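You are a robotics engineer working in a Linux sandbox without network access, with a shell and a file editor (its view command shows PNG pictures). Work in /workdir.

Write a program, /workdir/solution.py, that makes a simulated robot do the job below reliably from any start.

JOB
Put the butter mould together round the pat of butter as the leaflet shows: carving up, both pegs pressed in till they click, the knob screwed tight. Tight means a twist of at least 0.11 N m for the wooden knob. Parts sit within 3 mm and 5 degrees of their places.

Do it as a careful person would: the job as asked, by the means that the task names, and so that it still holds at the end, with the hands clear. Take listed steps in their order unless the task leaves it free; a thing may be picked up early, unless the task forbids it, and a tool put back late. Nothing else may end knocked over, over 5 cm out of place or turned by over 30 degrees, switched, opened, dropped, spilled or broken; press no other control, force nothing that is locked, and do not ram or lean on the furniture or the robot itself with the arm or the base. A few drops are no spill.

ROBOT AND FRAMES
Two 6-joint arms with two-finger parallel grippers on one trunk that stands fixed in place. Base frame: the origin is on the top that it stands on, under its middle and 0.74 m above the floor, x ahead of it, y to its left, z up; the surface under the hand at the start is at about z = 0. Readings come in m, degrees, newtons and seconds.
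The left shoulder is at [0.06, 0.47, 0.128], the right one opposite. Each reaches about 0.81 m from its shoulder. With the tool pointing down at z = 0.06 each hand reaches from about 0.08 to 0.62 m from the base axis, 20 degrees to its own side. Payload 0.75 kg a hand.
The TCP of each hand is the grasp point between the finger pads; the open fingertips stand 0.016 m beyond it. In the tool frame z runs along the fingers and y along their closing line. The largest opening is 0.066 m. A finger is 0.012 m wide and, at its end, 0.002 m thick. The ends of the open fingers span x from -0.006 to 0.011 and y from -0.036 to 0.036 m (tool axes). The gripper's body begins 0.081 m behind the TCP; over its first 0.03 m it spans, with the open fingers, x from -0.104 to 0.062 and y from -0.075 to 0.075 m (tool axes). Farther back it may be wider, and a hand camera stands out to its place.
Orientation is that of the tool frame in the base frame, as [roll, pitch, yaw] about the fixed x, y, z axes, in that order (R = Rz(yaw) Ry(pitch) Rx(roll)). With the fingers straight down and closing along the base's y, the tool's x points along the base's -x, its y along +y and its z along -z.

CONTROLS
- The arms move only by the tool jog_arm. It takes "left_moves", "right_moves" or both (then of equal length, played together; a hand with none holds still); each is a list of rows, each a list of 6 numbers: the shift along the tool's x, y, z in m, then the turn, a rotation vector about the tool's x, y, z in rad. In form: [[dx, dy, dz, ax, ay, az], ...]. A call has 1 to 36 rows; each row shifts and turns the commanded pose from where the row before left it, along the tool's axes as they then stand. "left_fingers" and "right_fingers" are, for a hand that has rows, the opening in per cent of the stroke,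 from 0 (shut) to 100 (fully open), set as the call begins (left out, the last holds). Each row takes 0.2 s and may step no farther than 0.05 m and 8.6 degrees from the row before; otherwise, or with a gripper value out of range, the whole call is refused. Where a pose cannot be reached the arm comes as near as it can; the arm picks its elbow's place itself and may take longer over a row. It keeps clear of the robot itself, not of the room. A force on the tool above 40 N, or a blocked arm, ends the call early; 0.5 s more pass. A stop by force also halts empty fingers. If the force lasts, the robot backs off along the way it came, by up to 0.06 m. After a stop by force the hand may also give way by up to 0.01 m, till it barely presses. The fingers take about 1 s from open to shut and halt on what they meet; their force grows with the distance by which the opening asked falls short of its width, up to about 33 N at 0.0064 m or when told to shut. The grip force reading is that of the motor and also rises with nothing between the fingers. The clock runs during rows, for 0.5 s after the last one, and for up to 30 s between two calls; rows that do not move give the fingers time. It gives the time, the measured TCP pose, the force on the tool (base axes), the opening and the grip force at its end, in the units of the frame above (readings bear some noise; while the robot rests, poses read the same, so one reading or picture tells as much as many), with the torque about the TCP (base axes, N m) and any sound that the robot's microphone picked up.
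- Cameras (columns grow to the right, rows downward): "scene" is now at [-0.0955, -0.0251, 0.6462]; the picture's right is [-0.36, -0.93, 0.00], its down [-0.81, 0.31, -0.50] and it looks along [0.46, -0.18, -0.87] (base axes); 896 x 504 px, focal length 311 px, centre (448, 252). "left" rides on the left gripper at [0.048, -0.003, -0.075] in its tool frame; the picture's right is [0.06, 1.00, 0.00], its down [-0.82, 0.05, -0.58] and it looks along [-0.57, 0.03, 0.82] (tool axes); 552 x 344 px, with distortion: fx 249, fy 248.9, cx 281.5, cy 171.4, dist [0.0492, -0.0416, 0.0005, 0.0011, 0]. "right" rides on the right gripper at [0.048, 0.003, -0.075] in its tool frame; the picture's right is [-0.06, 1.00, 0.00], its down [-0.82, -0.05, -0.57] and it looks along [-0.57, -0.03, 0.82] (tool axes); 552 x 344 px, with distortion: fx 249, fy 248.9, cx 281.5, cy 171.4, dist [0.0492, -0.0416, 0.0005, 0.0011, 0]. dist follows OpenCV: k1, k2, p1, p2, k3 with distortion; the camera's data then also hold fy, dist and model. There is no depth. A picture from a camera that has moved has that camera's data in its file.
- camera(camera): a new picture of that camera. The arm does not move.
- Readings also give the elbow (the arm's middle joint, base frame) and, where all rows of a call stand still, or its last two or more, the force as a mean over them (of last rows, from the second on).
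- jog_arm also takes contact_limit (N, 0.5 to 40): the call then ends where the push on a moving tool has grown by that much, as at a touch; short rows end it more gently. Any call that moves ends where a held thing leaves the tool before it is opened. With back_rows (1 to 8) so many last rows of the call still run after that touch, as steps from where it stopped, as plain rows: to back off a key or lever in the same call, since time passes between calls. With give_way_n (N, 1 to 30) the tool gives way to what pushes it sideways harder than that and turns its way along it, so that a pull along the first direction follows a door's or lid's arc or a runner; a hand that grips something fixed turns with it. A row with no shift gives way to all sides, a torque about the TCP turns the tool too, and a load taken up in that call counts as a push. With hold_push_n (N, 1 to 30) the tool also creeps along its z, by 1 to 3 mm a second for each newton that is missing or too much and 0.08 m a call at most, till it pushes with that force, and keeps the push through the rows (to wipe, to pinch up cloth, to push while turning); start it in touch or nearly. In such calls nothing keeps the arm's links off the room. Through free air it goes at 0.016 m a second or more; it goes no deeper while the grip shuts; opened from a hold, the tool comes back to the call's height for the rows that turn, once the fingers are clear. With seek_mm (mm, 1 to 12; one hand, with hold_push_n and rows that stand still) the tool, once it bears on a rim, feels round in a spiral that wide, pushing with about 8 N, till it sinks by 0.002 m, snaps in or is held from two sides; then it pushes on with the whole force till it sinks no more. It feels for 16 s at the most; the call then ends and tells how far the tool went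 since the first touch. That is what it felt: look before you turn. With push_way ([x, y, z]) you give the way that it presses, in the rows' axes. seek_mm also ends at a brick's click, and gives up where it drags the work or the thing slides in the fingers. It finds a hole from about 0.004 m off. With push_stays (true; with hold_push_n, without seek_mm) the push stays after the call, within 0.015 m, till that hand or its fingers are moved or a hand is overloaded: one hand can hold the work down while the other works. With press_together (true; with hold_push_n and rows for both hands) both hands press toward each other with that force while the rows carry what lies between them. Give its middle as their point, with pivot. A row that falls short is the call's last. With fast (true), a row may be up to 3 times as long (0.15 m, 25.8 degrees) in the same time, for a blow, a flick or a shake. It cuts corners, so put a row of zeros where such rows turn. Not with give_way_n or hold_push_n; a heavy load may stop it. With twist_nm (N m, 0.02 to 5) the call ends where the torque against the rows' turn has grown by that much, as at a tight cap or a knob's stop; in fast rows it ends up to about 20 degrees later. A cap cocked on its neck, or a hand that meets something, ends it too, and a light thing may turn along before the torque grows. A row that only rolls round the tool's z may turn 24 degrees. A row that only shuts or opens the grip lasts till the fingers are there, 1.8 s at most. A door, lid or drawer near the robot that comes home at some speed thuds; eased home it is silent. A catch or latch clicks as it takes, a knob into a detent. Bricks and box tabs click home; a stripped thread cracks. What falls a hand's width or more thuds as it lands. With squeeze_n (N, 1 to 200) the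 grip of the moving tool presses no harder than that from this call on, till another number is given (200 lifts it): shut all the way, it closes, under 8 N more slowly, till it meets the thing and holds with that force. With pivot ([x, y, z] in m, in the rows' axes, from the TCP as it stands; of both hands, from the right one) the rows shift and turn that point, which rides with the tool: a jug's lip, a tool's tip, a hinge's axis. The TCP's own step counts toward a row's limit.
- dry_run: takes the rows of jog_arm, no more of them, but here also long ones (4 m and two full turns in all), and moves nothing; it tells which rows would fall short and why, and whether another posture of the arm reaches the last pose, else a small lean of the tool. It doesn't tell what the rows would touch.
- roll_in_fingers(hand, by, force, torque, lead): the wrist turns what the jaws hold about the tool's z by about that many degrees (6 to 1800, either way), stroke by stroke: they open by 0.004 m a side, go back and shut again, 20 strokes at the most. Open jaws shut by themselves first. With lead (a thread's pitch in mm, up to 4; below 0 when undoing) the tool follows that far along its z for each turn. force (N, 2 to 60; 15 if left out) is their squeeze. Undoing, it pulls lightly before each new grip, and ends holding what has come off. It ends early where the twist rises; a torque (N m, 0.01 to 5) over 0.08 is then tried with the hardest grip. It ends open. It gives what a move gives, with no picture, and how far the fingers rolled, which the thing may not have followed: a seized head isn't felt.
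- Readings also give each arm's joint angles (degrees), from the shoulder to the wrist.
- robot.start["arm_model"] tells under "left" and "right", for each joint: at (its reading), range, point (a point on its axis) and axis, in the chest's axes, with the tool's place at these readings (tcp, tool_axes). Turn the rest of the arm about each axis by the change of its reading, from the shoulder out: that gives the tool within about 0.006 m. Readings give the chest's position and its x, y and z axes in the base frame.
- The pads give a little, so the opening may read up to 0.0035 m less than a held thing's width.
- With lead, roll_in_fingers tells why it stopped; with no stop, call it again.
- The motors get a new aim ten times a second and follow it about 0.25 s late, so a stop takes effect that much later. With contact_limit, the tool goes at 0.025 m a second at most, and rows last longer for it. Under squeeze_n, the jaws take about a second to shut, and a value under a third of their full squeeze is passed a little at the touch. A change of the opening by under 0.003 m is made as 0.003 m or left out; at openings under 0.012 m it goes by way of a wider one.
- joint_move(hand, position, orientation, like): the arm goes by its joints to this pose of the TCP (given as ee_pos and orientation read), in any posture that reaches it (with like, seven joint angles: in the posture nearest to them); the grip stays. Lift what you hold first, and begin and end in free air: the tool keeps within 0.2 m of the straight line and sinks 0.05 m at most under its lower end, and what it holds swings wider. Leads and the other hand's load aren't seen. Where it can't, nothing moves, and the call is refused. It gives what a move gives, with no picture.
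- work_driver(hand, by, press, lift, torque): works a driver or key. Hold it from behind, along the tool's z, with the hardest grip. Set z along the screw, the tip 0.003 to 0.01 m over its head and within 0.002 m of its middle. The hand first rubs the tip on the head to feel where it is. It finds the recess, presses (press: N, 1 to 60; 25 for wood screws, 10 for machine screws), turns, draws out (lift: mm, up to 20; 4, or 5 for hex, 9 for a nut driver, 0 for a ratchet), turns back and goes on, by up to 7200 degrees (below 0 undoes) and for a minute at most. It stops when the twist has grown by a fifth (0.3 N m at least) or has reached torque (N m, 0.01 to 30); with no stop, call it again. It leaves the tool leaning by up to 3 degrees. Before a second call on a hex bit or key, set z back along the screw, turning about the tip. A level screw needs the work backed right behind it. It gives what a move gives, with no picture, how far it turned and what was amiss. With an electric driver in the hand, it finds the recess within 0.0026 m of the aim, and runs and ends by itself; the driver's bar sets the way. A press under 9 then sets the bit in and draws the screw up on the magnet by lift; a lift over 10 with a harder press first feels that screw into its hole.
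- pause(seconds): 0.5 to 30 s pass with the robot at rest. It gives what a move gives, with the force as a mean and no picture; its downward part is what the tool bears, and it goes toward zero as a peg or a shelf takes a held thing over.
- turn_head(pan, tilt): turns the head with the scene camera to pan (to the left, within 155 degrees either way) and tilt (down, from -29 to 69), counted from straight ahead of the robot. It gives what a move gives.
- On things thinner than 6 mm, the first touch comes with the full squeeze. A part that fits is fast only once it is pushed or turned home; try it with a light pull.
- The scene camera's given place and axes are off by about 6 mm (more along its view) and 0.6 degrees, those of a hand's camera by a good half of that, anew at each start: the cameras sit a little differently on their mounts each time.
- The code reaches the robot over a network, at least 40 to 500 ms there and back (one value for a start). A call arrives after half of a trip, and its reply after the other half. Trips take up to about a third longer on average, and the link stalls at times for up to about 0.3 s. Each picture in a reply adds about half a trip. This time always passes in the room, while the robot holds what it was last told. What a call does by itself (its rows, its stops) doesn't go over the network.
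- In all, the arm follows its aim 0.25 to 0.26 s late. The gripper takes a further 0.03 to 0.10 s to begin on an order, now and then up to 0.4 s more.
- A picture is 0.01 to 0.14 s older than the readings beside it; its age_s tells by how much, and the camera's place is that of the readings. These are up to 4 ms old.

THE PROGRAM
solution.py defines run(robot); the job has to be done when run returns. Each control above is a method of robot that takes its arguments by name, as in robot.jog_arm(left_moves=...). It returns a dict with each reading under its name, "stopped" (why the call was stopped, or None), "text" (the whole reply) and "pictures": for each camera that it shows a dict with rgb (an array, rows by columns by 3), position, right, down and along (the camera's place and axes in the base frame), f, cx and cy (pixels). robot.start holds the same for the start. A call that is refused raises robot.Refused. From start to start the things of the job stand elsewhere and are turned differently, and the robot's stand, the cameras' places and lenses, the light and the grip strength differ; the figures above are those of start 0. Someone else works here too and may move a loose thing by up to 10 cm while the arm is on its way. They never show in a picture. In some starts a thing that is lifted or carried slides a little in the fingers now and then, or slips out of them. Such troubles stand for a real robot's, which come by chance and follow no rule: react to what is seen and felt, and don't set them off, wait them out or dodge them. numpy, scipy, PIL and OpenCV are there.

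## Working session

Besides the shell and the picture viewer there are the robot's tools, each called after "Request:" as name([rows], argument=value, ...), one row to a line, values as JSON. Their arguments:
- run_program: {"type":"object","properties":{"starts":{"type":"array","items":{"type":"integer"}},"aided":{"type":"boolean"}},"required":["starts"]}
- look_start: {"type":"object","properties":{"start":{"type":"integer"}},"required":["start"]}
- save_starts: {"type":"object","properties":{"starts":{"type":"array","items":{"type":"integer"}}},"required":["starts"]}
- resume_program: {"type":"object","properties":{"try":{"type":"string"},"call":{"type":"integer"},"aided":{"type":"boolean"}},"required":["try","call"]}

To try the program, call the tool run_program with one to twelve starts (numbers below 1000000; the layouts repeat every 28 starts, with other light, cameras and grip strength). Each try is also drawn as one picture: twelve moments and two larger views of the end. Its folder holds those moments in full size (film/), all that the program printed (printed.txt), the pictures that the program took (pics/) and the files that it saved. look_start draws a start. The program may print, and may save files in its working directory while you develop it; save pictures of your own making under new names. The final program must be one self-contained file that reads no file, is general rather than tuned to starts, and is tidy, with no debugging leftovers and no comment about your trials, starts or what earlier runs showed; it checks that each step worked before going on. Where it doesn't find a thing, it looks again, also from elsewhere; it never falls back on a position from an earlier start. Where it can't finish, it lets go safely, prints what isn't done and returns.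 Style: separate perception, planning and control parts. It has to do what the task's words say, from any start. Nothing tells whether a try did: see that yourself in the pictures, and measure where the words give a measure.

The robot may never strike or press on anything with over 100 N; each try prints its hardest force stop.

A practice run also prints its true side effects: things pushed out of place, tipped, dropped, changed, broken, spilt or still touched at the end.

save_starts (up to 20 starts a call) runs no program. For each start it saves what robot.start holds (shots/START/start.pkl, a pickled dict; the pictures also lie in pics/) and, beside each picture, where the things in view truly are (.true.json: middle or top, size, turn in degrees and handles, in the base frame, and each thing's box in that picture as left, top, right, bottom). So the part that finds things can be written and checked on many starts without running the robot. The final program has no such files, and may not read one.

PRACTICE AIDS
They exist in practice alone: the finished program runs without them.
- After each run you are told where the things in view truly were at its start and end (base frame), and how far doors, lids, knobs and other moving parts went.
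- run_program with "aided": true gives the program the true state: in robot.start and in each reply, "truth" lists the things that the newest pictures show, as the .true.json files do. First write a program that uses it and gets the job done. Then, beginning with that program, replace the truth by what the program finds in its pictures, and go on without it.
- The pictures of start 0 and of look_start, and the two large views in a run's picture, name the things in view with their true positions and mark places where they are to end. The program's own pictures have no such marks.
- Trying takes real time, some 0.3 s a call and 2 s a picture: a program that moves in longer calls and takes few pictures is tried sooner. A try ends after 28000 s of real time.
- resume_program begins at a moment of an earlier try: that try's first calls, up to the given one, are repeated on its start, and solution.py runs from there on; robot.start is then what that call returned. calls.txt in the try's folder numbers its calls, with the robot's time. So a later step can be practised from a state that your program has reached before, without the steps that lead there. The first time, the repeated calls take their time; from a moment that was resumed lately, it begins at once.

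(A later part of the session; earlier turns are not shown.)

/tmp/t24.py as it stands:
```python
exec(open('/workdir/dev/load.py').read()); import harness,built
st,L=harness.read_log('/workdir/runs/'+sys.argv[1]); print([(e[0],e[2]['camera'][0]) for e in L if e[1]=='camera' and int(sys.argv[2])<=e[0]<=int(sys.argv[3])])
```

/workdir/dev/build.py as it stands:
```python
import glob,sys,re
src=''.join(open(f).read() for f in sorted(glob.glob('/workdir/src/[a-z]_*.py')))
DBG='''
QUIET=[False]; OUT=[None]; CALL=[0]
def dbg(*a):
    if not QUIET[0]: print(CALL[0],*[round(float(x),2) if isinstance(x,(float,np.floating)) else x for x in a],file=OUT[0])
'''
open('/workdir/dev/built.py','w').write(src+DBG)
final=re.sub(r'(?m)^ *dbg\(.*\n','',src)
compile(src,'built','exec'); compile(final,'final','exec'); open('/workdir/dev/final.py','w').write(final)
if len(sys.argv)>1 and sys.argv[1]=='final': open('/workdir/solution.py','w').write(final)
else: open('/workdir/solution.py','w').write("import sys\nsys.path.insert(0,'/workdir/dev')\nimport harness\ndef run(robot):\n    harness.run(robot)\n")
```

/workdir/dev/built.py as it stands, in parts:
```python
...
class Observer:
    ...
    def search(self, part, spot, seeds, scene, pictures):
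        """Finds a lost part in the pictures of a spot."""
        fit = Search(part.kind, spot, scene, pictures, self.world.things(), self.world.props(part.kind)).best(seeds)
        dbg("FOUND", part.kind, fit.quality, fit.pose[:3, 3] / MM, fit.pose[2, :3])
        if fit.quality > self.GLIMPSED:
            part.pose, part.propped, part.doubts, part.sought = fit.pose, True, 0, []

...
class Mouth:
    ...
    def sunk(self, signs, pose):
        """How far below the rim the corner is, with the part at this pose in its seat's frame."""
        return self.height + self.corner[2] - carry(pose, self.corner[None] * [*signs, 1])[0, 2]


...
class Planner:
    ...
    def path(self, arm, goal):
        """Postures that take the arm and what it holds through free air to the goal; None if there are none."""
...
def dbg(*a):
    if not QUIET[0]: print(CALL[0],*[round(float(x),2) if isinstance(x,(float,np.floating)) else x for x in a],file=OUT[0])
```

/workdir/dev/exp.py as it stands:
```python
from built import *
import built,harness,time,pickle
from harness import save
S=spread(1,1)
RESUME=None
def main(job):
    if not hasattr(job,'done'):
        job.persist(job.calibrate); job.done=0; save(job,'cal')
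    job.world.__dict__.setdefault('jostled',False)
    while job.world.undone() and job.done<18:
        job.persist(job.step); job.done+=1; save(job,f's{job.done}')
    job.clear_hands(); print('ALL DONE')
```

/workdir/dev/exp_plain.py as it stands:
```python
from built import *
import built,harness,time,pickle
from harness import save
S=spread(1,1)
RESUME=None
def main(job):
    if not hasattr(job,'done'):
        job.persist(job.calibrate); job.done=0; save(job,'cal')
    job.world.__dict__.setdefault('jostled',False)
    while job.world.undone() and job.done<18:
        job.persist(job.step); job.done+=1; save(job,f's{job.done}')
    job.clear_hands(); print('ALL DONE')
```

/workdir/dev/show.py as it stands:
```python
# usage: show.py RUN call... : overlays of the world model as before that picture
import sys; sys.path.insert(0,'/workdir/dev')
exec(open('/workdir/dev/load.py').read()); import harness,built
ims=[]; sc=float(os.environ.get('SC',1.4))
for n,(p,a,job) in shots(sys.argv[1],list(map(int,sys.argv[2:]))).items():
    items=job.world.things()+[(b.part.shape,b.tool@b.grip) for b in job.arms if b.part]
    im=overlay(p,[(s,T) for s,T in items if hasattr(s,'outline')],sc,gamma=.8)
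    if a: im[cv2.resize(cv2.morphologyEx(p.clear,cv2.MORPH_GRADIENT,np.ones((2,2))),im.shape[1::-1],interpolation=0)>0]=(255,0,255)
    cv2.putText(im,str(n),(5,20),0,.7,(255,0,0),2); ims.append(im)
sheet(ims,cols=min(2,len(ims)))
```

View /tmp/a.png

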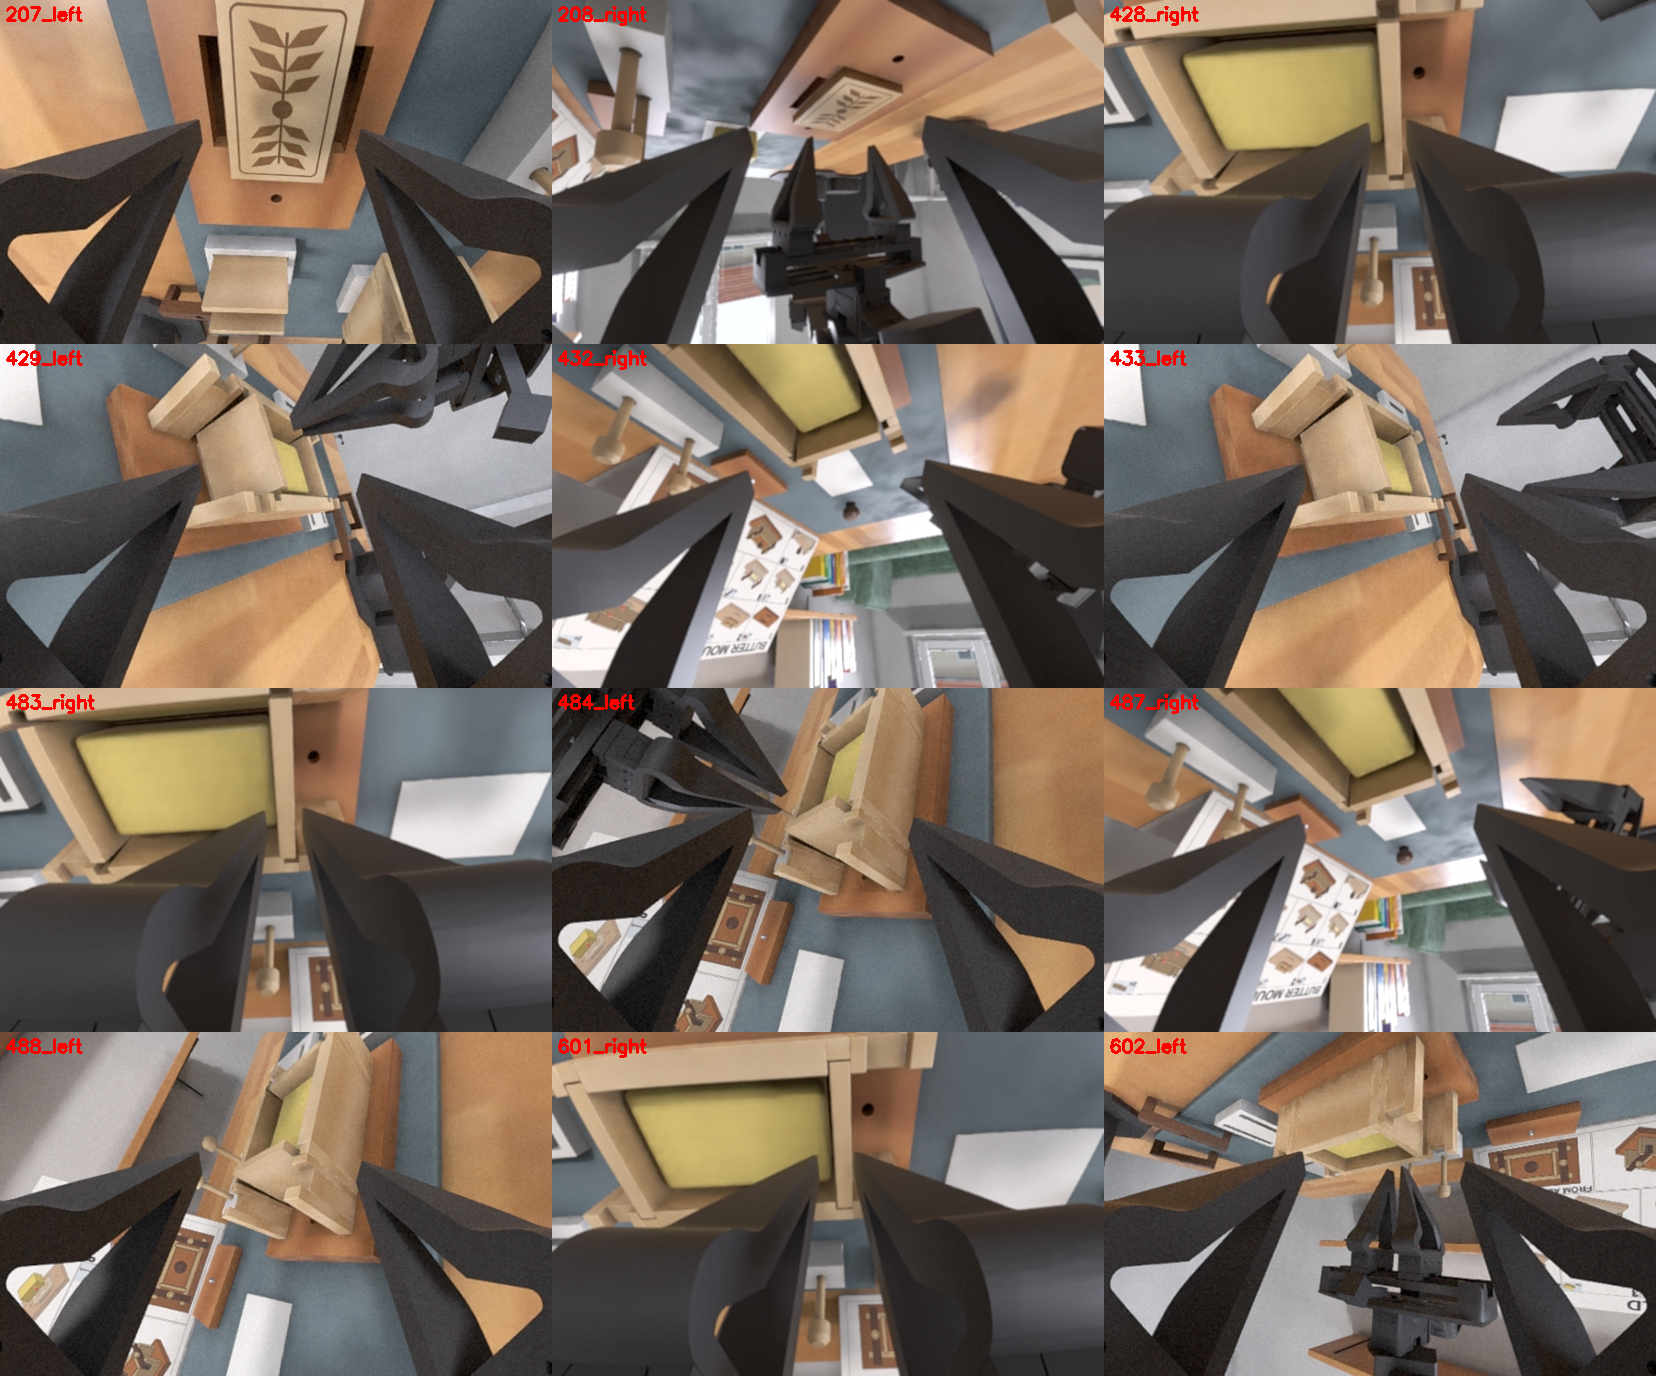

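```bash
cd /workdir && python - <<'E'
import cv2,numpy as np
fs='380_right 410_right 411_left 419_right 420_left 422_right 423_left 474_right 475_left 477_right 478_left 526_right'.split()
ims=[]
for f in fs:
    im=cv2.imread(f'runs/068_start210/pics/{f}.png'); im=(255*(im/255.)**.8).astype(np.uint8); cv2.putText(im,f,(5,20),0,.6,(0,0,255),2); ims.append(im)
cv2.imwrite('/tmp/a.png',np.vstack([np.hstack(ims[i:i+3]) for i in range(0,12,3)]))
E
grep -c "end does not sit" runs/05[89]*/printed.txt runs/06[02]*/printed.txt | grep -v ":0"
```

```text
runs/058_start143/printed.txt:1
runs/058_start148/printed.txt:1
runs/060_start175/printed.txt:1
runs/062_start181/printed.txt:1
```

View /tmp/a.png

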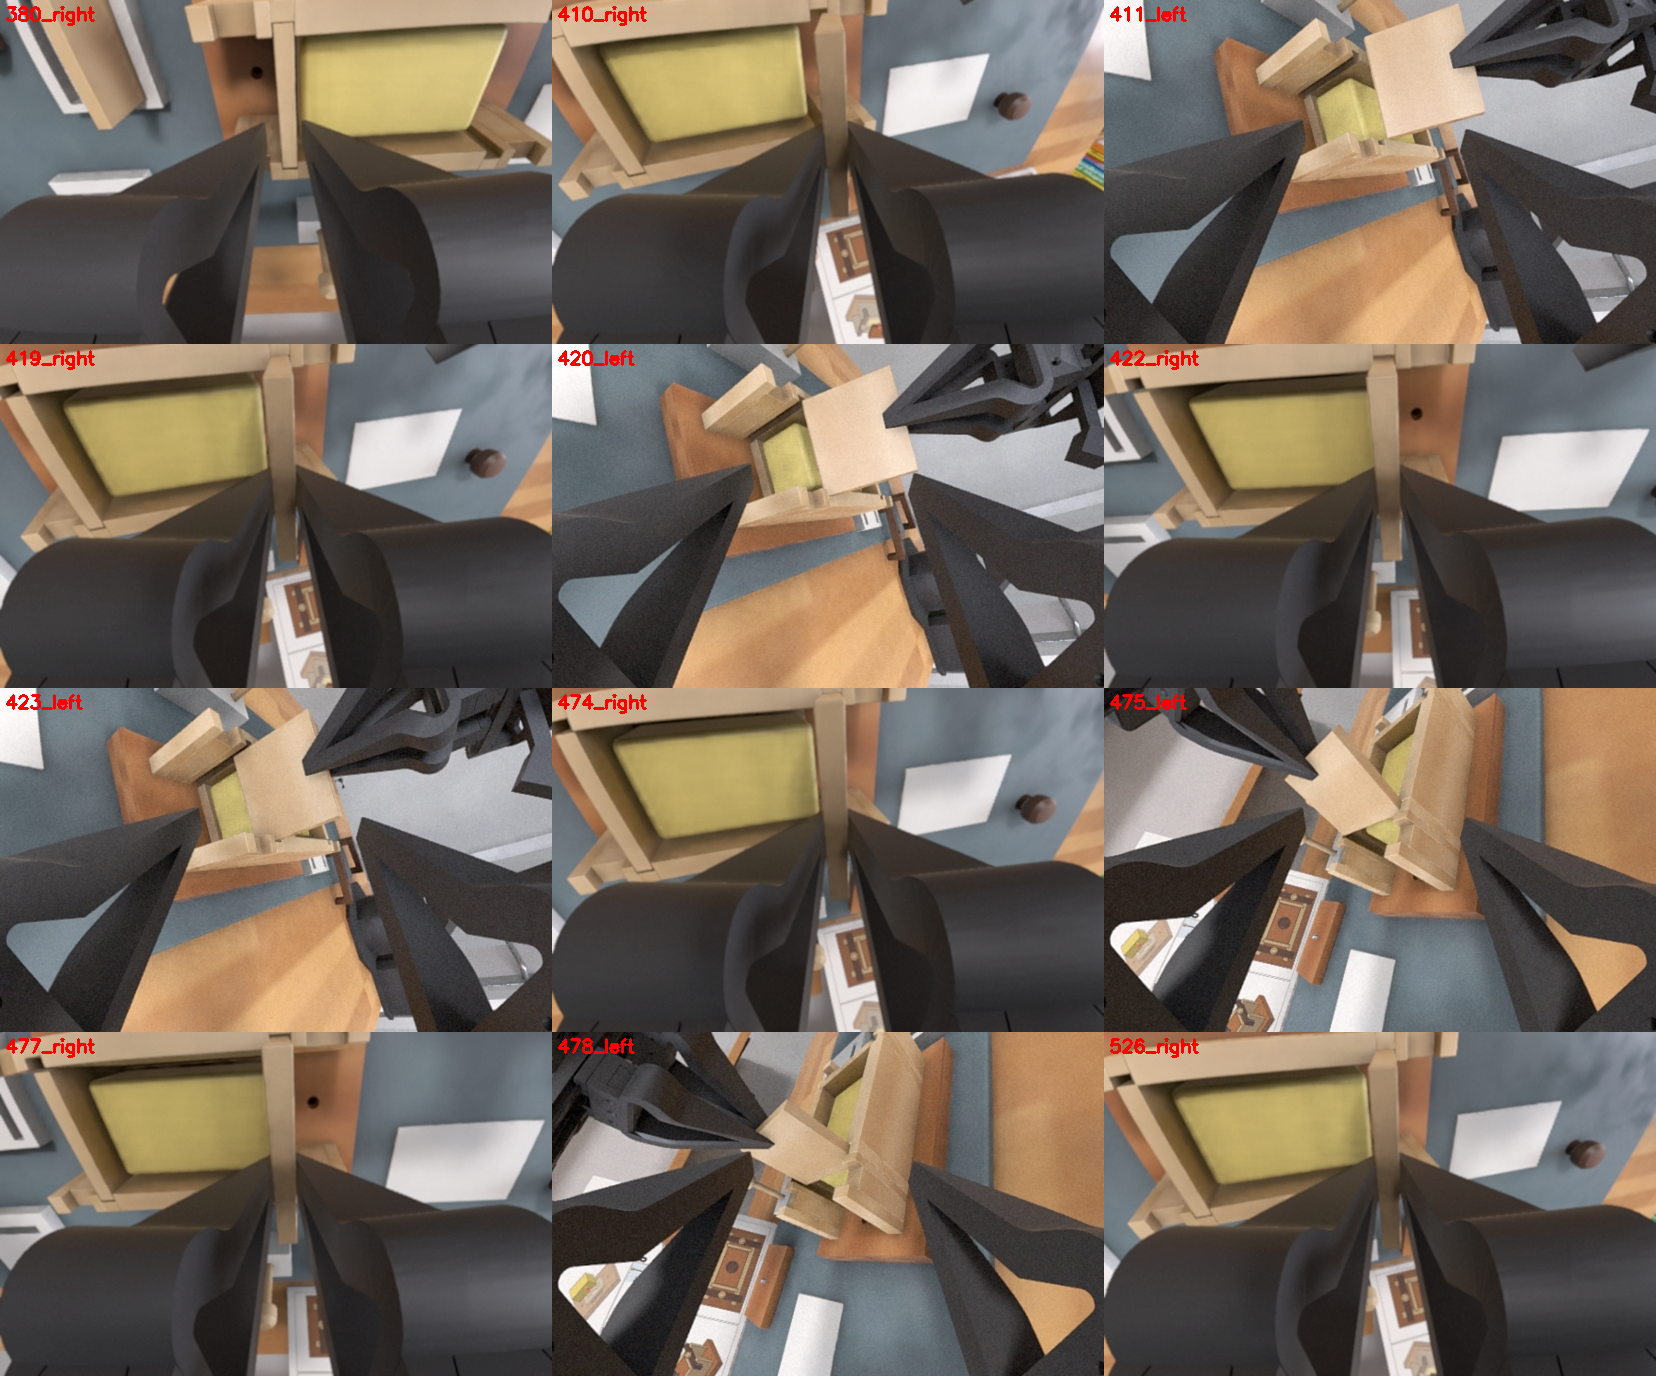

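```bash
cd /workdir && cat > /tmp/t43.py <<'E'
import glob,re,numpy as np,os
np.set_printoptions(precision=1,suppress=True,linewidth=200)
rows=[]
for d in sorted(glob.glob('/workdir/runs/05[89]*')+glob.glob('/workdir/runs/06[0-7]*')):
    if not os.path.exists(d+'/dbg.txt'): continue
    kind=None; st=[]; sunk=[]
    L=open(d+'/dbg.txt').read().split('\n')
    for i,l in enumerate(L):
        w=l.split()
        if len(w)<3: continue
        if w[1]=='ROUTE': kind=w[2]; st=[]; sunk=[]; arm=w[-3]
        if kind!='end': continue
        if w[1]=='stands': st.append(np.array(re.findall(r'-?\d+\.\d*',l.split('stands')[1]),float))
        if w[1]=='sunk': sunk.append((float(w[2]),float(w[4])))
        if w[1]=='sunk' and w[4]=='14.0':
            nxt=[m for m in L[i+1:i+40] if re.search(r' (sunk|MISHAP|\[ck|DONE)',m)]
            if not nxt or ' sunk' in nxt[0] or 'no way in' in nxt[0]: res='retry'
            else: res='BAD' if 'MISHAP' in nxt[0] else 'ok'
            rows.append((os.path.basename(d),int(w[0]),arm,res,st[-2],st[-1],sunk[-2][0],sunk[-1][0]))
import collections; print(collections.Counter(r[3] for r in rows))
for res in ('ok','retry','BAD'):
    R=[r for r in rows if r[3]==res]
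    A=[]
    for r in R:
        a,b=r[4],r[5]
        sx=np.sign(a[4]); sy=-np.sign(a[3])
        # mirror
        m=np.array([sx,sy,1,-sy,sx,sx*sy]); A.append(np.r_[a*m,b*m,r[6],r[7]])
    A=np.array(A); print(res,len(R)); print(' mean',A.mean(0)); print(' std ',A.std(0))
    if res=='BAD':
        for r,a in zip(R,A): print(r[0],r[1],r[2],a)
E
python /tmp/t43.py
```

```text
Counter({'ok': 166, 'retry': 19, 'BAD': 11})
ok 166
 mean [15.5  3.8 58.5  2.8 14.7 -0.7  0.1 -0.2 47.3 -0.  -0.3 -0.   4.2 14.3]
 std  [0.9 1.5 0.9 0.8 0.5 0.4 0.7 0.8 1.7 0.9 0.5 0.3 0.8 1.7]
retry 19
 mean [16.3  3.9 59.   3.3 14.9 -0.7  0.2  3.3 56.6  5.8  0.1 -0.3  3.8  1.2]
 std  [0.9 1.9 0.9 0.8 0.6 0.6 1.6 2.7 3.4 5.1 1.4 0.8 0.7 4.2]
BAD 11
 mean [15.5  2.8 58.3  2.5 15.  -0.4 -0.2  1.4 47.9  1.3  0.1  0.1  4.  12.6]
 std  [2.3 2.2 1.4 1.  0.4 0.6 2.5 3.6 2.7 3.7 0.9 1.2 1.2 4.7]
058_start143 342 right [16.7  3.2 59.2  3.2 15.  -0.8  0.8 -0.9 47.  -1.1 -0.7 -0.1  3.5 14.2]
058_start148 268 right [12.1  3.3 59.3  1.7 14.5 -0.8 -5.3  2.3 49.1 -1.2 -0.   0.7  2.8 12.2]
060_start175 268 right [15.3  5.7 58.5  2.  15.3 -0.4  0.5 -0.2 46.7 -0.3 -0.7 -0.4  3.5 15.1]
062_start181 349 right [10.5  2.  58.6  3.9 15.2 -0.2  0.3  1.3 44.7  1.   0.8 -2.1  4.5 16.6]
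066_start187 475 left [16.   2.2 59.   3.3 14.8 -0.4 -0.6 -0.8 45.2 -1.2 -0.2  0.3  3.9 16.1]
066_start192 552 left [15.8  2.4 60.3  2.9 15.1 -0.7  5.3 -0.9 49.2  3.   2.2  2.9  2.3 10.7]
066_start192 629 left [14.9  0.9 56.8  0.2 15.2  0.5 -0.9 -0.1 51.4 -0.1 -0.7  0.1  4.  10.5]
066_start192 775 left [15.9  4.4 57.7  2.9 14.5 -1.3 -0.2  1.5 48.2  1.8 -0.1  0.7  5.  12.7]
066_start192 887 left [19.7 -2.6 55.1  2.6 14.8  0.8  2.2 -2.1 46.8 -0.6  0.3  1.1  7.3 14.8]
067_start194 816 right [16.2  4.2 59.   2.9 15.  -0.6 -2.4  4.  53.9 12.2 -0.6 -1.1  3.6 -0.6]
067_start198 438 left [17.   4.9 57.5  1.4 15.7  0.1 -1.5 11.5 45.   0.6  1.3 -0.9  4.  16.5]
```

```bash
cd /workdir && for x in "058_start143 342" "058_start148 268" "060_start175 268" "062_start181 349"; do set -- $x; echo == $1; awk -v a=$2 '$1>=a-14 && $1<=a+14' runs/$1/dbg.txt | grep -E "stands|sunk|SEATED|fits|MISHAP" | cut -c1-140; done
```

```text
== 058_start143
331 fits 0.76/427 0.74/76 0.78/815 0.82/157
331 stands [-17.47  -1.91  76.68   2.02 -18.21  -1.87]
334 fits 0.82/431 0.71/71 0.75/806 0.81/178
334 stands [-16.99  -2.99  68.1    4.2  -17.94  -0.83]
339 fits 0.72/357 0.90/60 0.66/795 0.85/193
339 stands [-16.71  -3.21  59.25   3.18 -15.01  -0.78]
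339 sunk 3.53 of 5.0
342 fits 0.78/391 0.88/49 0.69/756 0.72/183
342 stands [-0.85  0.9  47.01 -1.11  0.71 -0.11]
342 sunk 14.25 of 14.0
348 fits 0.63/514 0.87/130 0.74/871 0.75/170
348 SEATED end [ 0.34 -4.3   0.56 -0.46 -1.52 -0.11] [0.41 4.31 0.95]
352 fits 0.87/351 0.92/84 0.79/877 0.82/168
352 SEATED end [ 0.45 -4.37  0.08  0.02  0.69 -0.2 ] [0.57 4.38 0.14]
352 MISHAP the end does not sit in its place
== 058_start148
255 fits 0.69/634 0.89/61 0.81/569 0.86/172
255 stands [17.1  -2.93 83.36 -3.57 17.1   1.67]
258 fits 0.70/544 0.72/67 0.79/523 0.92/173
258 stands [16.38 -0.32 68.78  3.17 18.58  1.54]
265 fits 0.53/457 0.87/66 0.59/442 0.92/172
265 stands [12.14 -3.27 59.29  1.74 14.48  0.82]
265 sunk 2.81 of 5.0
268 fits 0.44/280 0.87/62 0.67/396 0.88/166
268 stands [-5.31 -2.32 49.06 -1.22 -0.03 -0.68]
268 sunk 12.19 of 14.0
274 fits 0.40/309 0.79/161 0.42/426 0.82/116
274 SEATED end [-3.18  2.96 -1.03 -3.76  1.54 -0.65] [3.55 3.08 3.4 ]
278 fits 0.32/703 0.58/171 0.35/507 0.43/108
278 MISHAP the end does not sit in its place
== 060_start175
256 fits 0.77/566 0.83/71 0.78/741 0.90/191
256 stands [14.13  1.27 73.93 -2.13 17.45 -1.5 ]
259 fits 0.69/603 0.81/65 0.80/665 0.94/201
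259 stands [14.51 -4.1  68.26  4.15 18.21  1.35]
265 fits 0.51/480 0.85/61 0.64/628 0.93/217
265 stands [15.35 -5.66 58.52  2.04 15.33  0.42]
265 sunk 3.54 of 5.0
268 fits 0.64/304 0.98/63 0.76/603 0.86/164
268 stands [ 0.52  0.19 46.7  -0.3  -0.69  0.38]
268 sunk 15.06 of 14.0
274 fits 0.76/253 0.95/95 0.77/678 0.68/106
274 SEATED end [-0.22  1.11  4.46  0.02  0.29  0.36] [0.44 1.13 4.49]
278 fits 0.74/761 0.87/89 0.78/660 0.69/107
278 SEATED end [-3.37  1.94  3.14  0.26  0.09  0.42] [3.63 1.97 3.3 ]
278 MISHAP the end does not sit in its place
== 062_start181
338 fits 0.71/524 0.74/63 0.80/534 0.92/176
338 stands [-18.33  -4.18  66.91   4.3  -18.19  -1.78]
346 fits 0.44/473 0.78/63 0.59/478 0.95/170
346 stands [-10.47  -2.02  58.57   3.88 -15.21  -0.25]
346 sunk 4.49 of 6.0
349 fits 0.46/236 0.80/67 0.57/440 0.95/117
349 stands [-0.31 -1.34 44.67  1.04 -0.77 -2.08]
349 sunk 16.62 of 14.0
355 fits 0.47/215 0.82/102 0.48/475 0.91/116
359 fits 0.50/622 0.96/135 0.56/457 0.88/117
359 SEATED end [ 0.27 -5.26  8.07  1.72  0.32 -1.15] [0.97 5.36 9.12]
359 MISHAP the end does not sit in its place
```

```bash
cd /workdir && python dev/build.py && sed -e "s/job.done<18/job.done<18 and job.world.undone()[0]!='yoke'/" dev/exp_plain.py > dev/exp.py
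```

```text
(no output)
```

Request:
run_program(starts=[210,238,266,294,216,217])

```text
start 210: the program ran to its end; ended at 713 s after 358 calls; force stops 0; side effects: none; picture: runs/069_start210/film.png
truly, at the start (base frame, m): butter mould base middle [0.265, -0.06, 0.022], turned -90.0 degrees; carved print block middle [0.178, 0.197, 0.018], turned -161.0 degrees; butter pat middle [0.33, 0.14, 0.034], turned -90.0 degrees; grooved side board middle [0.373, -0.295, 0.052], turned -90.0 degrees; grooved side board middle [0.437, -0.295, 0.052], turned -90.0 degrees; end board middle [0.245, -0.221, 0.043], turned -90.0 degrees; end board middle [0.245, -0.269, 0.043], turned -90.0 degrees; clamp yoke middle [0.187, -0.33, 0.023], turned -77.0 degrees; clamp yoke middle [0.225, -0.478, 0.023], turned -49.0 degrees; press plate middle [0.437, 0.077, 0.022], turned 85.0 degrees; locking peg middle [0.415, -0.032, 0.06], turned -90.0 degrees; locking peg middle [0.415, -0.088, 0.06], turned -90.0 degrees; wooden knob middle [0.351, 0.243, 0.028], turned 51.0 degrees; work board middle [0.33, -0.06, 0.024], turned -90.0 degrees; butter mould leaflet middle [0.603, 0.192, 0.133], turned -91.0 degrees
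truly, at the end (base frame, m): butter mould base middle [0.265, -0.062, 0.022], turned -90.0 degrees; butter pat middle [0.264, -0.061, 0.06], turned -90.0 degrees; grooved side board middle [0.301, -0.062, 0.058], turned 90.0 degrees; grooved side board middle [0.229, -0.062, 0.058], turned -89.0 degrees; end board middle [0.264, -0.008, 0.063], turned -90.0 degrees; end board middle [0.265, -0.116, 0.063], turned -90.0 degrees; clamp yoke middle [0.187, -0.33, 0.023], turned -77.0 degrees; clamp yoke middle [0.225, -0.478, 0.023], turned -49.0 degrees; press plate middle [0.437, 0.077, 0.022], turned 85.0 degrees; locking peg middle [0.415, -0.032, 0.06], turned -90.0 degrees; locking peg middle [0.415, -0.088, 0.06], turned -90.0 degrees; wooden knob middle [0.351, 0.243, 0.028], turned 51.0 degrees; butter mould leaflet middle [0.603, 0.192, 0.133], turned -91.0 degrees
Mishap: the right arm was stopped: stopped in row 9 (right hand): the held thing left the tool; the commanded pose is now the measured one.
ALL DONE
[last call 358 real 616]

start 238: the program ran to its end; ended at 567 s after 295 calls; force stops 0; side effects: none; picture: runs/069_start238/film.png
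truly, at the start (base frame, m): butter mould base middle [0.265, -0.06, 0.022], turned -90.0 degrees; carved print block middle [0.178, 0.197, 0.018], turned -161.0 degrees; butter pat middle [0.33, 0.14, 0.034], turned -90.0 degrees; grooved side board middle [0.373, -0.295, 0.052], turned -90.0 degrees; grooved side board middle [0.437, -0.295, 0.052], turned -90.0 degrees; end board middle [0.245, -0.221, 0.043], turned -90.0 degrees; end board middle [0.245, -0.269, 0.043], turned -90.0 degrees; clamp yoke middle [0.187, -0.33, 0.023], turned -77.0 degrees; clamp yoke middle [0.225, -0.478, 0.023], turned -49.0 degrees; press plate middle [0.437, 0.077, 0.022], turned 85.0 degrees; locking peg middle [0.415, -0.032, 0.06], turned -90.0 degrees; locking peg middle [0.415, -0.088, 0.06], turned -90.0 degrees; wooden knob middle [0.351, 0.243, 0.028], turned 51.0 degrees; work board middle [0.33, -0.06, 0.024], turned -90.0 degrees; butter mould leaflet middle [0.603, 0.192, 0.133], turned -91.0 degrees
truly, at the end (base frame, m): butter mould base middle [0.265, -0.061, 0.022], turned -90.0 degrees; butter pat middle [0.263, -0.062, 0.06], turned -89.0 degrees; grooved side board middle [0.229, -0.061, 0.058], turned -90.0 degrees; grooved side board middle [0.301, -0.061, 0.058], turned 90.0 degrees; end board middle [0.264, -0.007, 0.063], turned -90.0 degrees; end board middle [0.265, -0.115, 0.063], turned -90.0 degrees; clamp yoke middle [0.187, -0.33, 0.023], turned -77.0 degrees; clamp yoke middle [0.225, -0.478, 0.023], turned -49.0 degrees; press plate middle [0.437, 0.077, 0.022], turned 85.0 degrees; locking peg middle [0.415, -0.032, 0.06], turned -90.0 degrees; locking peg middle [0.415, -0.088, 0.06], turned -90.0 degrees; wooden knob middle [0.351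, 0.243, 0.028], turned 51.0 degrees; butter mould leaflet middle [0.603, 0.192, 0.133], turned -91.0 degrees
ALL DONE
[last call 295 real 486]

start 266: the program ran to its end; ended at 570 s after 320 calls; force stops 0; side effects: none; picture: runs/069_start266/film.png
truly, at the start (base frame, m): butter mould base middle [0.265, -0.06, 0.022], turned -90.0 degrees; carved print block middle [0.178, 0.197, 0.018], turned -161.0 degrees; butter pat middle [0.33, 0.14, 0.034], turned -90.0 degrees; grooved side board middle [0.373, -0.295, 0.052], turned -90.0 degrees; grooved side board middle [0.437, -0.295, 0.052], turned -90.0 degrees; end board middle [0.245, -0.221, 0.043], turned -90.0 degrees; end board middle [0.245, -0.269, 0.043], turned -90.0 degrees; clamp yoke middle [0.187, -0.33, 0.023], turned -77.0 degrees; clamp yoke middle [0.225, -0.478, 0.023], turned -49.0 degrees; press plate middle [0.437, 0.077, 0.022], turned 85.0 degrees; locking peg middle [0.415, -0.032, 0.06], turned -90.0 degrees; locking peg middle [0.415, -0.088, 0.06], turned -90.0 degrees; wooden knob middle [0.351, 0.243, 0.028], turned 51.0 degrees; work board middle [0.33, -0.06, 0.024], turned -90.0 degrees; butter mould leaflet middle [0.603, 0.192, 0.133], turned -91.0 degrees
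truly, at the end (base frame, m): butter mould base middle [0.265, -0.061, 0.022], turned -90.0 degrees; butter pat middle [0.265, -0.061, 0.06], turned -90.0 degrees; grooved side board middle [0.229, -0.061, 0.058], turned -90.0 degrees; grooved side board middle [0.301, -0.061, 0.058], turned 90.0 degrees; end board middle [0.265, -0.006, 0.063], turned -90.0 degrees; end board middle [0.264, -0.115, 0.063], turned -90.0 degrees; clamp yoke middle [0.187, -0.33, 0.023], turned -77.0 degrees; clamp yoke middle [0.225, -0.478, 0.023], turned -49.0 degrees; press plate middle [0.437, 0.077, 0.022], turned 85.0 degrees; locking peg middle [0.415, -0.032, 0.06], turned -90.0 degrees; locking peg middle [0.415, -0.088, 0.06], turned -90.0 degrees; wooden knob middle [0.351, 0.243, 0.028], turned 51.0 degrees; butter mould leaflet middle [0.603, 0.192, 0.133], turned -91.0 degrees
ALL DONE
[last call 320 real 505]

start 294: the program ran to its end; ended at 681 s after 367 calls; force stops 0; side effects: none; picture: runs/069_start294/film.png
truly, at the start (base frame, m): butter mould base middle [0.265, -0.06, 0.022], turned -90.0 degrees; carved print block middle [0.178, 0.197, 0.018], turned -161.0 degrees; butter pat middle [0.33, 0.14, 0.034], turned -90.0 degrees; grooved side board middle [0.373, -0.295, 0.052], turned -90.0 degrees; grooved side board middle [0.437, -0.295, 0.052], turned -90.0 degrees; end board middle [0.245, -0.221, 0.043], turned -90.0 degrees; end board middle [0.245, -0.269, 0.043], turned -90.0 degrees; clamp yoke middle [0.187, -0.33, 0.023], turned -77.0 degrees; clamp yoke middle [0.225, -0.478, 0.023], turned -49.0 degrees; press plate middle [0.437, 0.077, 0.022], turned 85.0 degrees; locking peg middle [0.415, -0.032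, 0.06], turned -90.0 degrees; locking peg middle [0.415, -0.088, 0.06], turned -90.0 degrees; wooden knob middle [0.351, 0.243, 0.028], turned 51.0 degrees; work board middle [0.33, -0.06, 0.024], turned -90.0 degrees; butter mould leaflet middle [0.603, 0.192, 0.133], turned -91.0 degrees
truly, at the end (base frame, m): butter mould base middle [0.263, -0.061, 0.022], turned -90.0 degrees; butter pat middle [0.263, -0.061, 0.06], turned -90.0 degrees; grooved side board middle [0.227, -0.061, 0.058], turned -90.0 degrees; grooved side board middle [0.299, -0.061, 0.058], turned 90.0 degrees; end board middle [0.263, -0.007, 0.063], turned -90.0 degrees; end board middle [0.263, -0.115, 0.063], turned -90.0 degrees; clamp yoke middle [0.187, -0.33, 0.023], turned -77.0 degrees; clamp yoke middle [0.225, -0.478, 0.023], turned -49.0 degrees; press plate middle [0.437, 0.077, 0.022], turned 85.0 degrees; locking peg middle [0.415, -0.032, 0.06], turned -90.0 degrees; locking peg middle [0.415, -0.088, 0.06], turned -90.0 degrees; wooden knob middle [0.351, 0.243, 0.028], turned 51.0 degrees; butter mould leaflet middle [0.603, 0.192, 0.133], turned -91.0 degrees
Mishap: the end does not sit in its place.
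ALL DONE
[last call 367 real 610]

start 216: the program ran to its end; ended at 639 s after 321 calls; force stops 0; side effects: none; picture: runs/069_start216/film.png
truly, at the start (base frame, m): butter mould base middle [0.286, -0.052, 0.022], turned -48.0 degrees; carved print block middle [0.246, 0.267, 0.018], turned -70.0 degrees; butter pat middle [0.366, 0.125, 0.034], turned -92.0 degrees; grooved side board middle [0.396, -0.312, 0.052], turned -92.0 degrees; grooved side board middle [0.46, -0.314, 0.052], turned -92.0 degrees; end board middle [0.27, -0.234, 0.043], turned -92.0 degrees; end board middle [0.269, -0.282, 0.043], turned -92.0 degrees; clamp yoke middle [0.147, -0.302, 0.008], turned -48.0 degrees; clamp yoke middle [0.225, -0.459, 0.023], turned -165.0 degrees; press plate middle [0.463, 0.136, 0.022], turned -151.0 degrees; locking peg middle [0.446, -0.05, 0.06], turned -92.0 degrees; locking peg middle [0.444, -0.106, 0.06], turned -92.0 degrees; wooden knob middle [0.335, 0.313, 0.028], turned -165.0 degrees; work board middle [0.36, -0.075, 0.024], turned -92.0 degrees; butter mould leaflet middle [0.645, 0.21, 0.133], turned -90.0 degrees
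truly, at the end (base frame, m): butter mould base middle [0.286, -0.053, 0.022], turned -49.0 degrees; butter pat middle [0.285, -0.053, 0.06], turned -49.0 degrees; grooved side board middle [0.259, -0.078, 0.058], turned -49.0 degrees; grooved side board middle [0.314, -0.03, 0.058], turned 131.0 degrees; end board middle [0.321, -0.095, 0.063], turned -49.0 degrees; end board middle [0.25, -0.013, 0.063], turned -49.0 degrees; clamp yoke middle [0.147, -0.302, 0.008], turned -48.0 degrees; clamp yoke middle [0.225, -0.459, 0.023], turned -165.0 degrees; press plate middle [0.463, 0.136, 0.022], turned -151.0 degrees; locking peg middle [0.446, -0.05, 0.06], turned -92.0 degrees; locking peg middle [0.444, -0.106, 0.06], turned -92.0 degrees; wooden knob middle [0.335, 0.313, 0.028], turned -165.0 degrees
ALL DONE
[last call 321 real 553]

start 217: the program ran to its end; ended at 806 s after 394 calls; force stops 0; side effects: none; picture: runs/069_start217/film.png
truly, at the start (base frame, m): butter mould base middle [0.265, -0.01, 0.022], turned -90.0 degrees; carved print block middle [0.1, 0.004, 0.006], turned 99.0 degrees; butter pat middle [0.301, 0.176, 0.034], turned -107.0 degrees; grooved side board middle [0.373, -0.245, 0.052], turned -90.0 degrees; grooved side board middle [0.437, -0.245, 0.052], turned -90.0 degrees; end board middle [0.245, -0.171, 0.043], turned -90.0 degrees; end board middle [0.245, -0.219, 0.043], turned -90.0 degrees; clamp yoke middle [0.25, -0.344, 0.029], turned -44.0 degrees; clamp yoke middle [0.174, -0.382, 0.023], turned -169.0 degrees; press plate middle [0.434, 0.121, 0.022], turned 119.0 degrees; locking peg middle [0.415, 0.018, 0.06], turned -90.0 degrees; locking peg middle [0.415, -0.038, 0.06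], turned -90.0 degrees; wooden knob middle [0.339, 0.366, 0.028], turned -52.0 degrees; work board middle [0.33, -0.01, 0.024], turned -90.0 degrees; butter mould leaflet middle [0.595, 0.26, 0.133], turned -90.0 degrees
truly, at the end (base frame, m): butter mould base middle [0.266, -0.008, 0.022], turned -90.0 degrees; butter pat middle [0.265, -0.008, 0.06], turned -89.0 degrees; grooved side board middle [0.23, -0.008, 0.058], turned -90.0 degrees; grooved side board middle [0.303, -0.008, 0.058], turned 90.0 degrees; end board middle [0.266, 0.046, 0.063], turned -90.0 degrees; end board middle [0.266, -0.062, 0.063], turned -90.0 degrees; clamp yoke middle [0.25, -0.344, 0.029], turned -44.0 degrees; clamp yoke middle [0.174, -0.382, 0.023], turned -169.0 degrees; press plate middle [0.434, 0.121, 0.022], turned 118.0 degrees; locking peg middle [0.415, 0.018, 0.06], turned -90.0 degrees; locking peg middle [0.415, -0.038, 0.06], turned -90.0 degrees; wooden knob middle [0.339, 0.366, 0.028], turned -52.0 degrees; butter mould leaflet middle [0.595, 0.26, 0.133], turned -90.0 degrees
Mishap: the right arm was stopped: stopped in row 6 (right hand): the held thing left the tool; the commanded pose is now the measured one.
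Mishap: the right arm was stopped: stopped in row 5 (right hand): the held thing left the tool; the commanded pose is now the measured one.
ALL DONE
[last call 394 real 707]
```

```bash
cd /workdir && grep -n "MISHAP" runs/069_start294/dbg.txt; awk '/ROUTE end/{f=1} f' runs/069_start294/dbg.txt | grep -E "ROUTE|stands|sunk|SEATED|fits|MISHAP| base |settle" | cut -c1-120 | sed -n '28,110p'
```

```text
308:266 MISHAP the end does not sit in its place
282 settle [-1.12 -0.28  0.83  0.2   0.01  0.27]
283 settle [-0.44 -0.88  0.97 -0.01 -0.06 -0.04]
285 settle [-0.82 -0.37  0.75  0.    0.03  0.  ]
286 settle [ 1.11  0.23 -0.26  0.   -0.18 -0.01]
287 settle [ 0.03  0.44 -0.12  0.1   0.12 -0.09]
296 fits 0.65/635 0.75/69 0.79/588 0.87/173
296 base [-0.99  4.4  -0.22 -0.58 -0.31  0.02]
296 stands [22.72 -0.29 79.48  4.07 17.28  0.88]
299 fits 0.64/708 0.73/68 0.79/541 0.90/181
299 base [ 0.17 -0.32  0.2  -0.   -0.11  0.03]
299 stands [15.42 -2.16 67.62  3.3  18.63  1.36]
300 settle [-0.17 -0.67 -1.01 -0.16  0.01 -0.14]
301 settle [-0.63 -0.12 -0.56  0.05  0.02  0.01]
304 fits 0.52/595 0.77/70 0.58/476 0.93/174
304 base [ 0.19  0.44 -0.6   0.88 -0.33  0.03]
304 stands [14.74 -4.87 58.85  3.47 14.05  0.48]
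304 sunk 4.25 of 5.0
307 fits 0.64/356 0.92/70 0.68/454 0.87/151
307 base [-0.3  -0.37  0.95 -0.71 -1.05  0.07]
307 stands [ 1.5   1.65 47.43 -0.6  -0.2   0.36]
307 sunk 14.19 of 14.0
313 fits 0.77/345 0.93/101 0.77/497 0.72/82
313 base [-0.17 -0.49 -0.23 -0.24  1.05 -0.17]
313 SEATED end [ 0.16  0.69 -0.08  0.02 -0.27  0.01] [0.16 0.69 0.11]
319 ROUTE end 0.69 right -1.00 False
326 settle [-0.1  -0.1  -0.66  0.02 -0.03  0.02]
328 settle [-1.03 -0.5  -0.13  0.09 -0.01  0.11]
329 settle [-0.64 -0.79 -0.25 -0.01  0.01 -0.19]
339 fits 0.76/488 0.77/68 0.71/917 0.87/192
339 base [-0.84  0.76 -0.68 -0.    0.36  0.08]
339 stands [16.57  2.49 79.94 -3.82 17.77 -2.06]
342 fits 0.78/378 0.77/65 0.70/890 0.87/191
342 base [ 0.22 -0.27  0.08  0.07 -0.13 -0.01]
342 stands [15.59  0.68 67.94 -4.27 17.96 -1.18]
343 settle [-0.56 -0.59 -0.59 -0.12  0.06 -0.08]
344 settle [-0.31  0.04 -1.07 -0.02 -0.14  0.15]
345 settle [-0.49  0.05 -1.06 -0.02  0.07  0.06]
346 settle [-0.57 -0.93 -0.74 -0.42  0.1  -0.2 ]
349 fits 0.77/338 0.78/68 0.70/865 0.90/188
349 base [-0.16  0.13 -0.18  0.01  0.16 -0.02]
349 stands [15.85  3.2  58.07 -3.36 14.94 -0.35]
349 sunk 4.79 of 5.0
352 fits 0.79/456 0.90/69 0.72/858 0.79/148
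352 base [ 0.4  -0.15 -0.3   0.02 -0.11  0.22]
352 stands [ 0.14 -0.29 47.26  1.29 -0.95  0.23]
352 sunk 13.88 of 14.0
358 fits 0.76/381 0.97/101 0.75/879 0.83/79
358 base [-0.14 -0.05  0.49 -0.2   0.05  0.16]
358 SEATED end [-0.26  0.05  0.05  0.6  -0.7  -0.42] [0.51 0.09 0.46]
```

```bash
cd /workdir && awk '$1>=225 && $1<=280' runs/069_start294/dbg.txt | grep -E "ROUTE|stands|sunk|SEATED|fits|MISHAP| base |settle| grip" | cut -c1-120; python /tmp/t24.py 069_start294 240 268; SC=1.0 python dev/show.py 069_start294 $(python /tmp/t24.py 069_start294 246 266 | grep -oE "[0-9]+" | tail -8)
```

```text
231 settle [-0.11  0.36 -0.75  0.15 -0.01 -0.14]
233 settle [-1.03 -0.46 -0.35  0.05 -0.    0.03]
234 settle [-0.16 -0.37  0.55  0.06 -0.2   0.03]
243 fits 0.77/806 0.85/68 0.80/605 0.91/184
243 base [-1.04 -0.91  0.35  0.16  0.44  0.  ]
243 grip [ 0.75 -0.36 -4.65  0.29  8.25  0.59]
243 stands [16.96 -2.24 83.59 -3.92 17.18  2.29]
246 fits 0.78/674 0.77/69 0.78/558 0.89/179
246 base [ 0.09  0.2  -0.52  0.12  0.11  0.06]
246 grip [-0.09  0.37  0.7   0.01  0.08  0.28]
246 stands [15.35 -1.84 68.41  4.05 17.92  1.09]
247 settle [ 0.35 -0.88 -0.48  0.05  0.06 -0.18]
248 settle [-0.79 -0.21 -1.21 -0.04 -0.01 -0.14]
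249 settle [-0.88 -0.3  -1.   -0.04  0.07  0.06]
250 settle [-0.77 -0.19 -0.99 -0.04  0.07  0.16]
253 fits 0.48/578 0.79/68 0.59/494 0.93/172
253 base [ 1.1   2.67 -0.29  0.58 -1.71 -1.11]
253 grip [-0.85 -0.18  2.47 -0.21 -2.08  0.02]
253 stands [17.19 -1.86 57.27  3.29 14.29  1.49]
253 sunk 5.76 of 5.0
256 fits 0.45/388 0.92/63 0.62/491 0.87/165
256 base [-0.59 -8.88 -0.45  0.08 -0.35  0.8 ]
256 grip [ 1.12  0.36 -2.68  0.    2.96 -0.42]
256 stands [-6.95 -0.16 49.83 -3.48 -0.56 -0.28]
256 sunk 9.92 of 14.0
262 fits 0.38/387 0.79/159 0.43/520 0.61/107
262 base [ 0.    0.    1.44 -0.34  2.37  0.01]
266 fits 0.32/833 0.83/165 0.38/544 0.44/103
266 MISHAP the end does not sit in its place
275 ROUTE end 0.68 right -1.00 False
[(242, 'r'), (243, 'l'), (245, 'r'), (246, 'l'), (252, 'r'), (253, 'l'), (255, 'r'), (256, 'l'), (261, 'r'), (262, 'l'), (265, 'r'), (266, 'l')]
```

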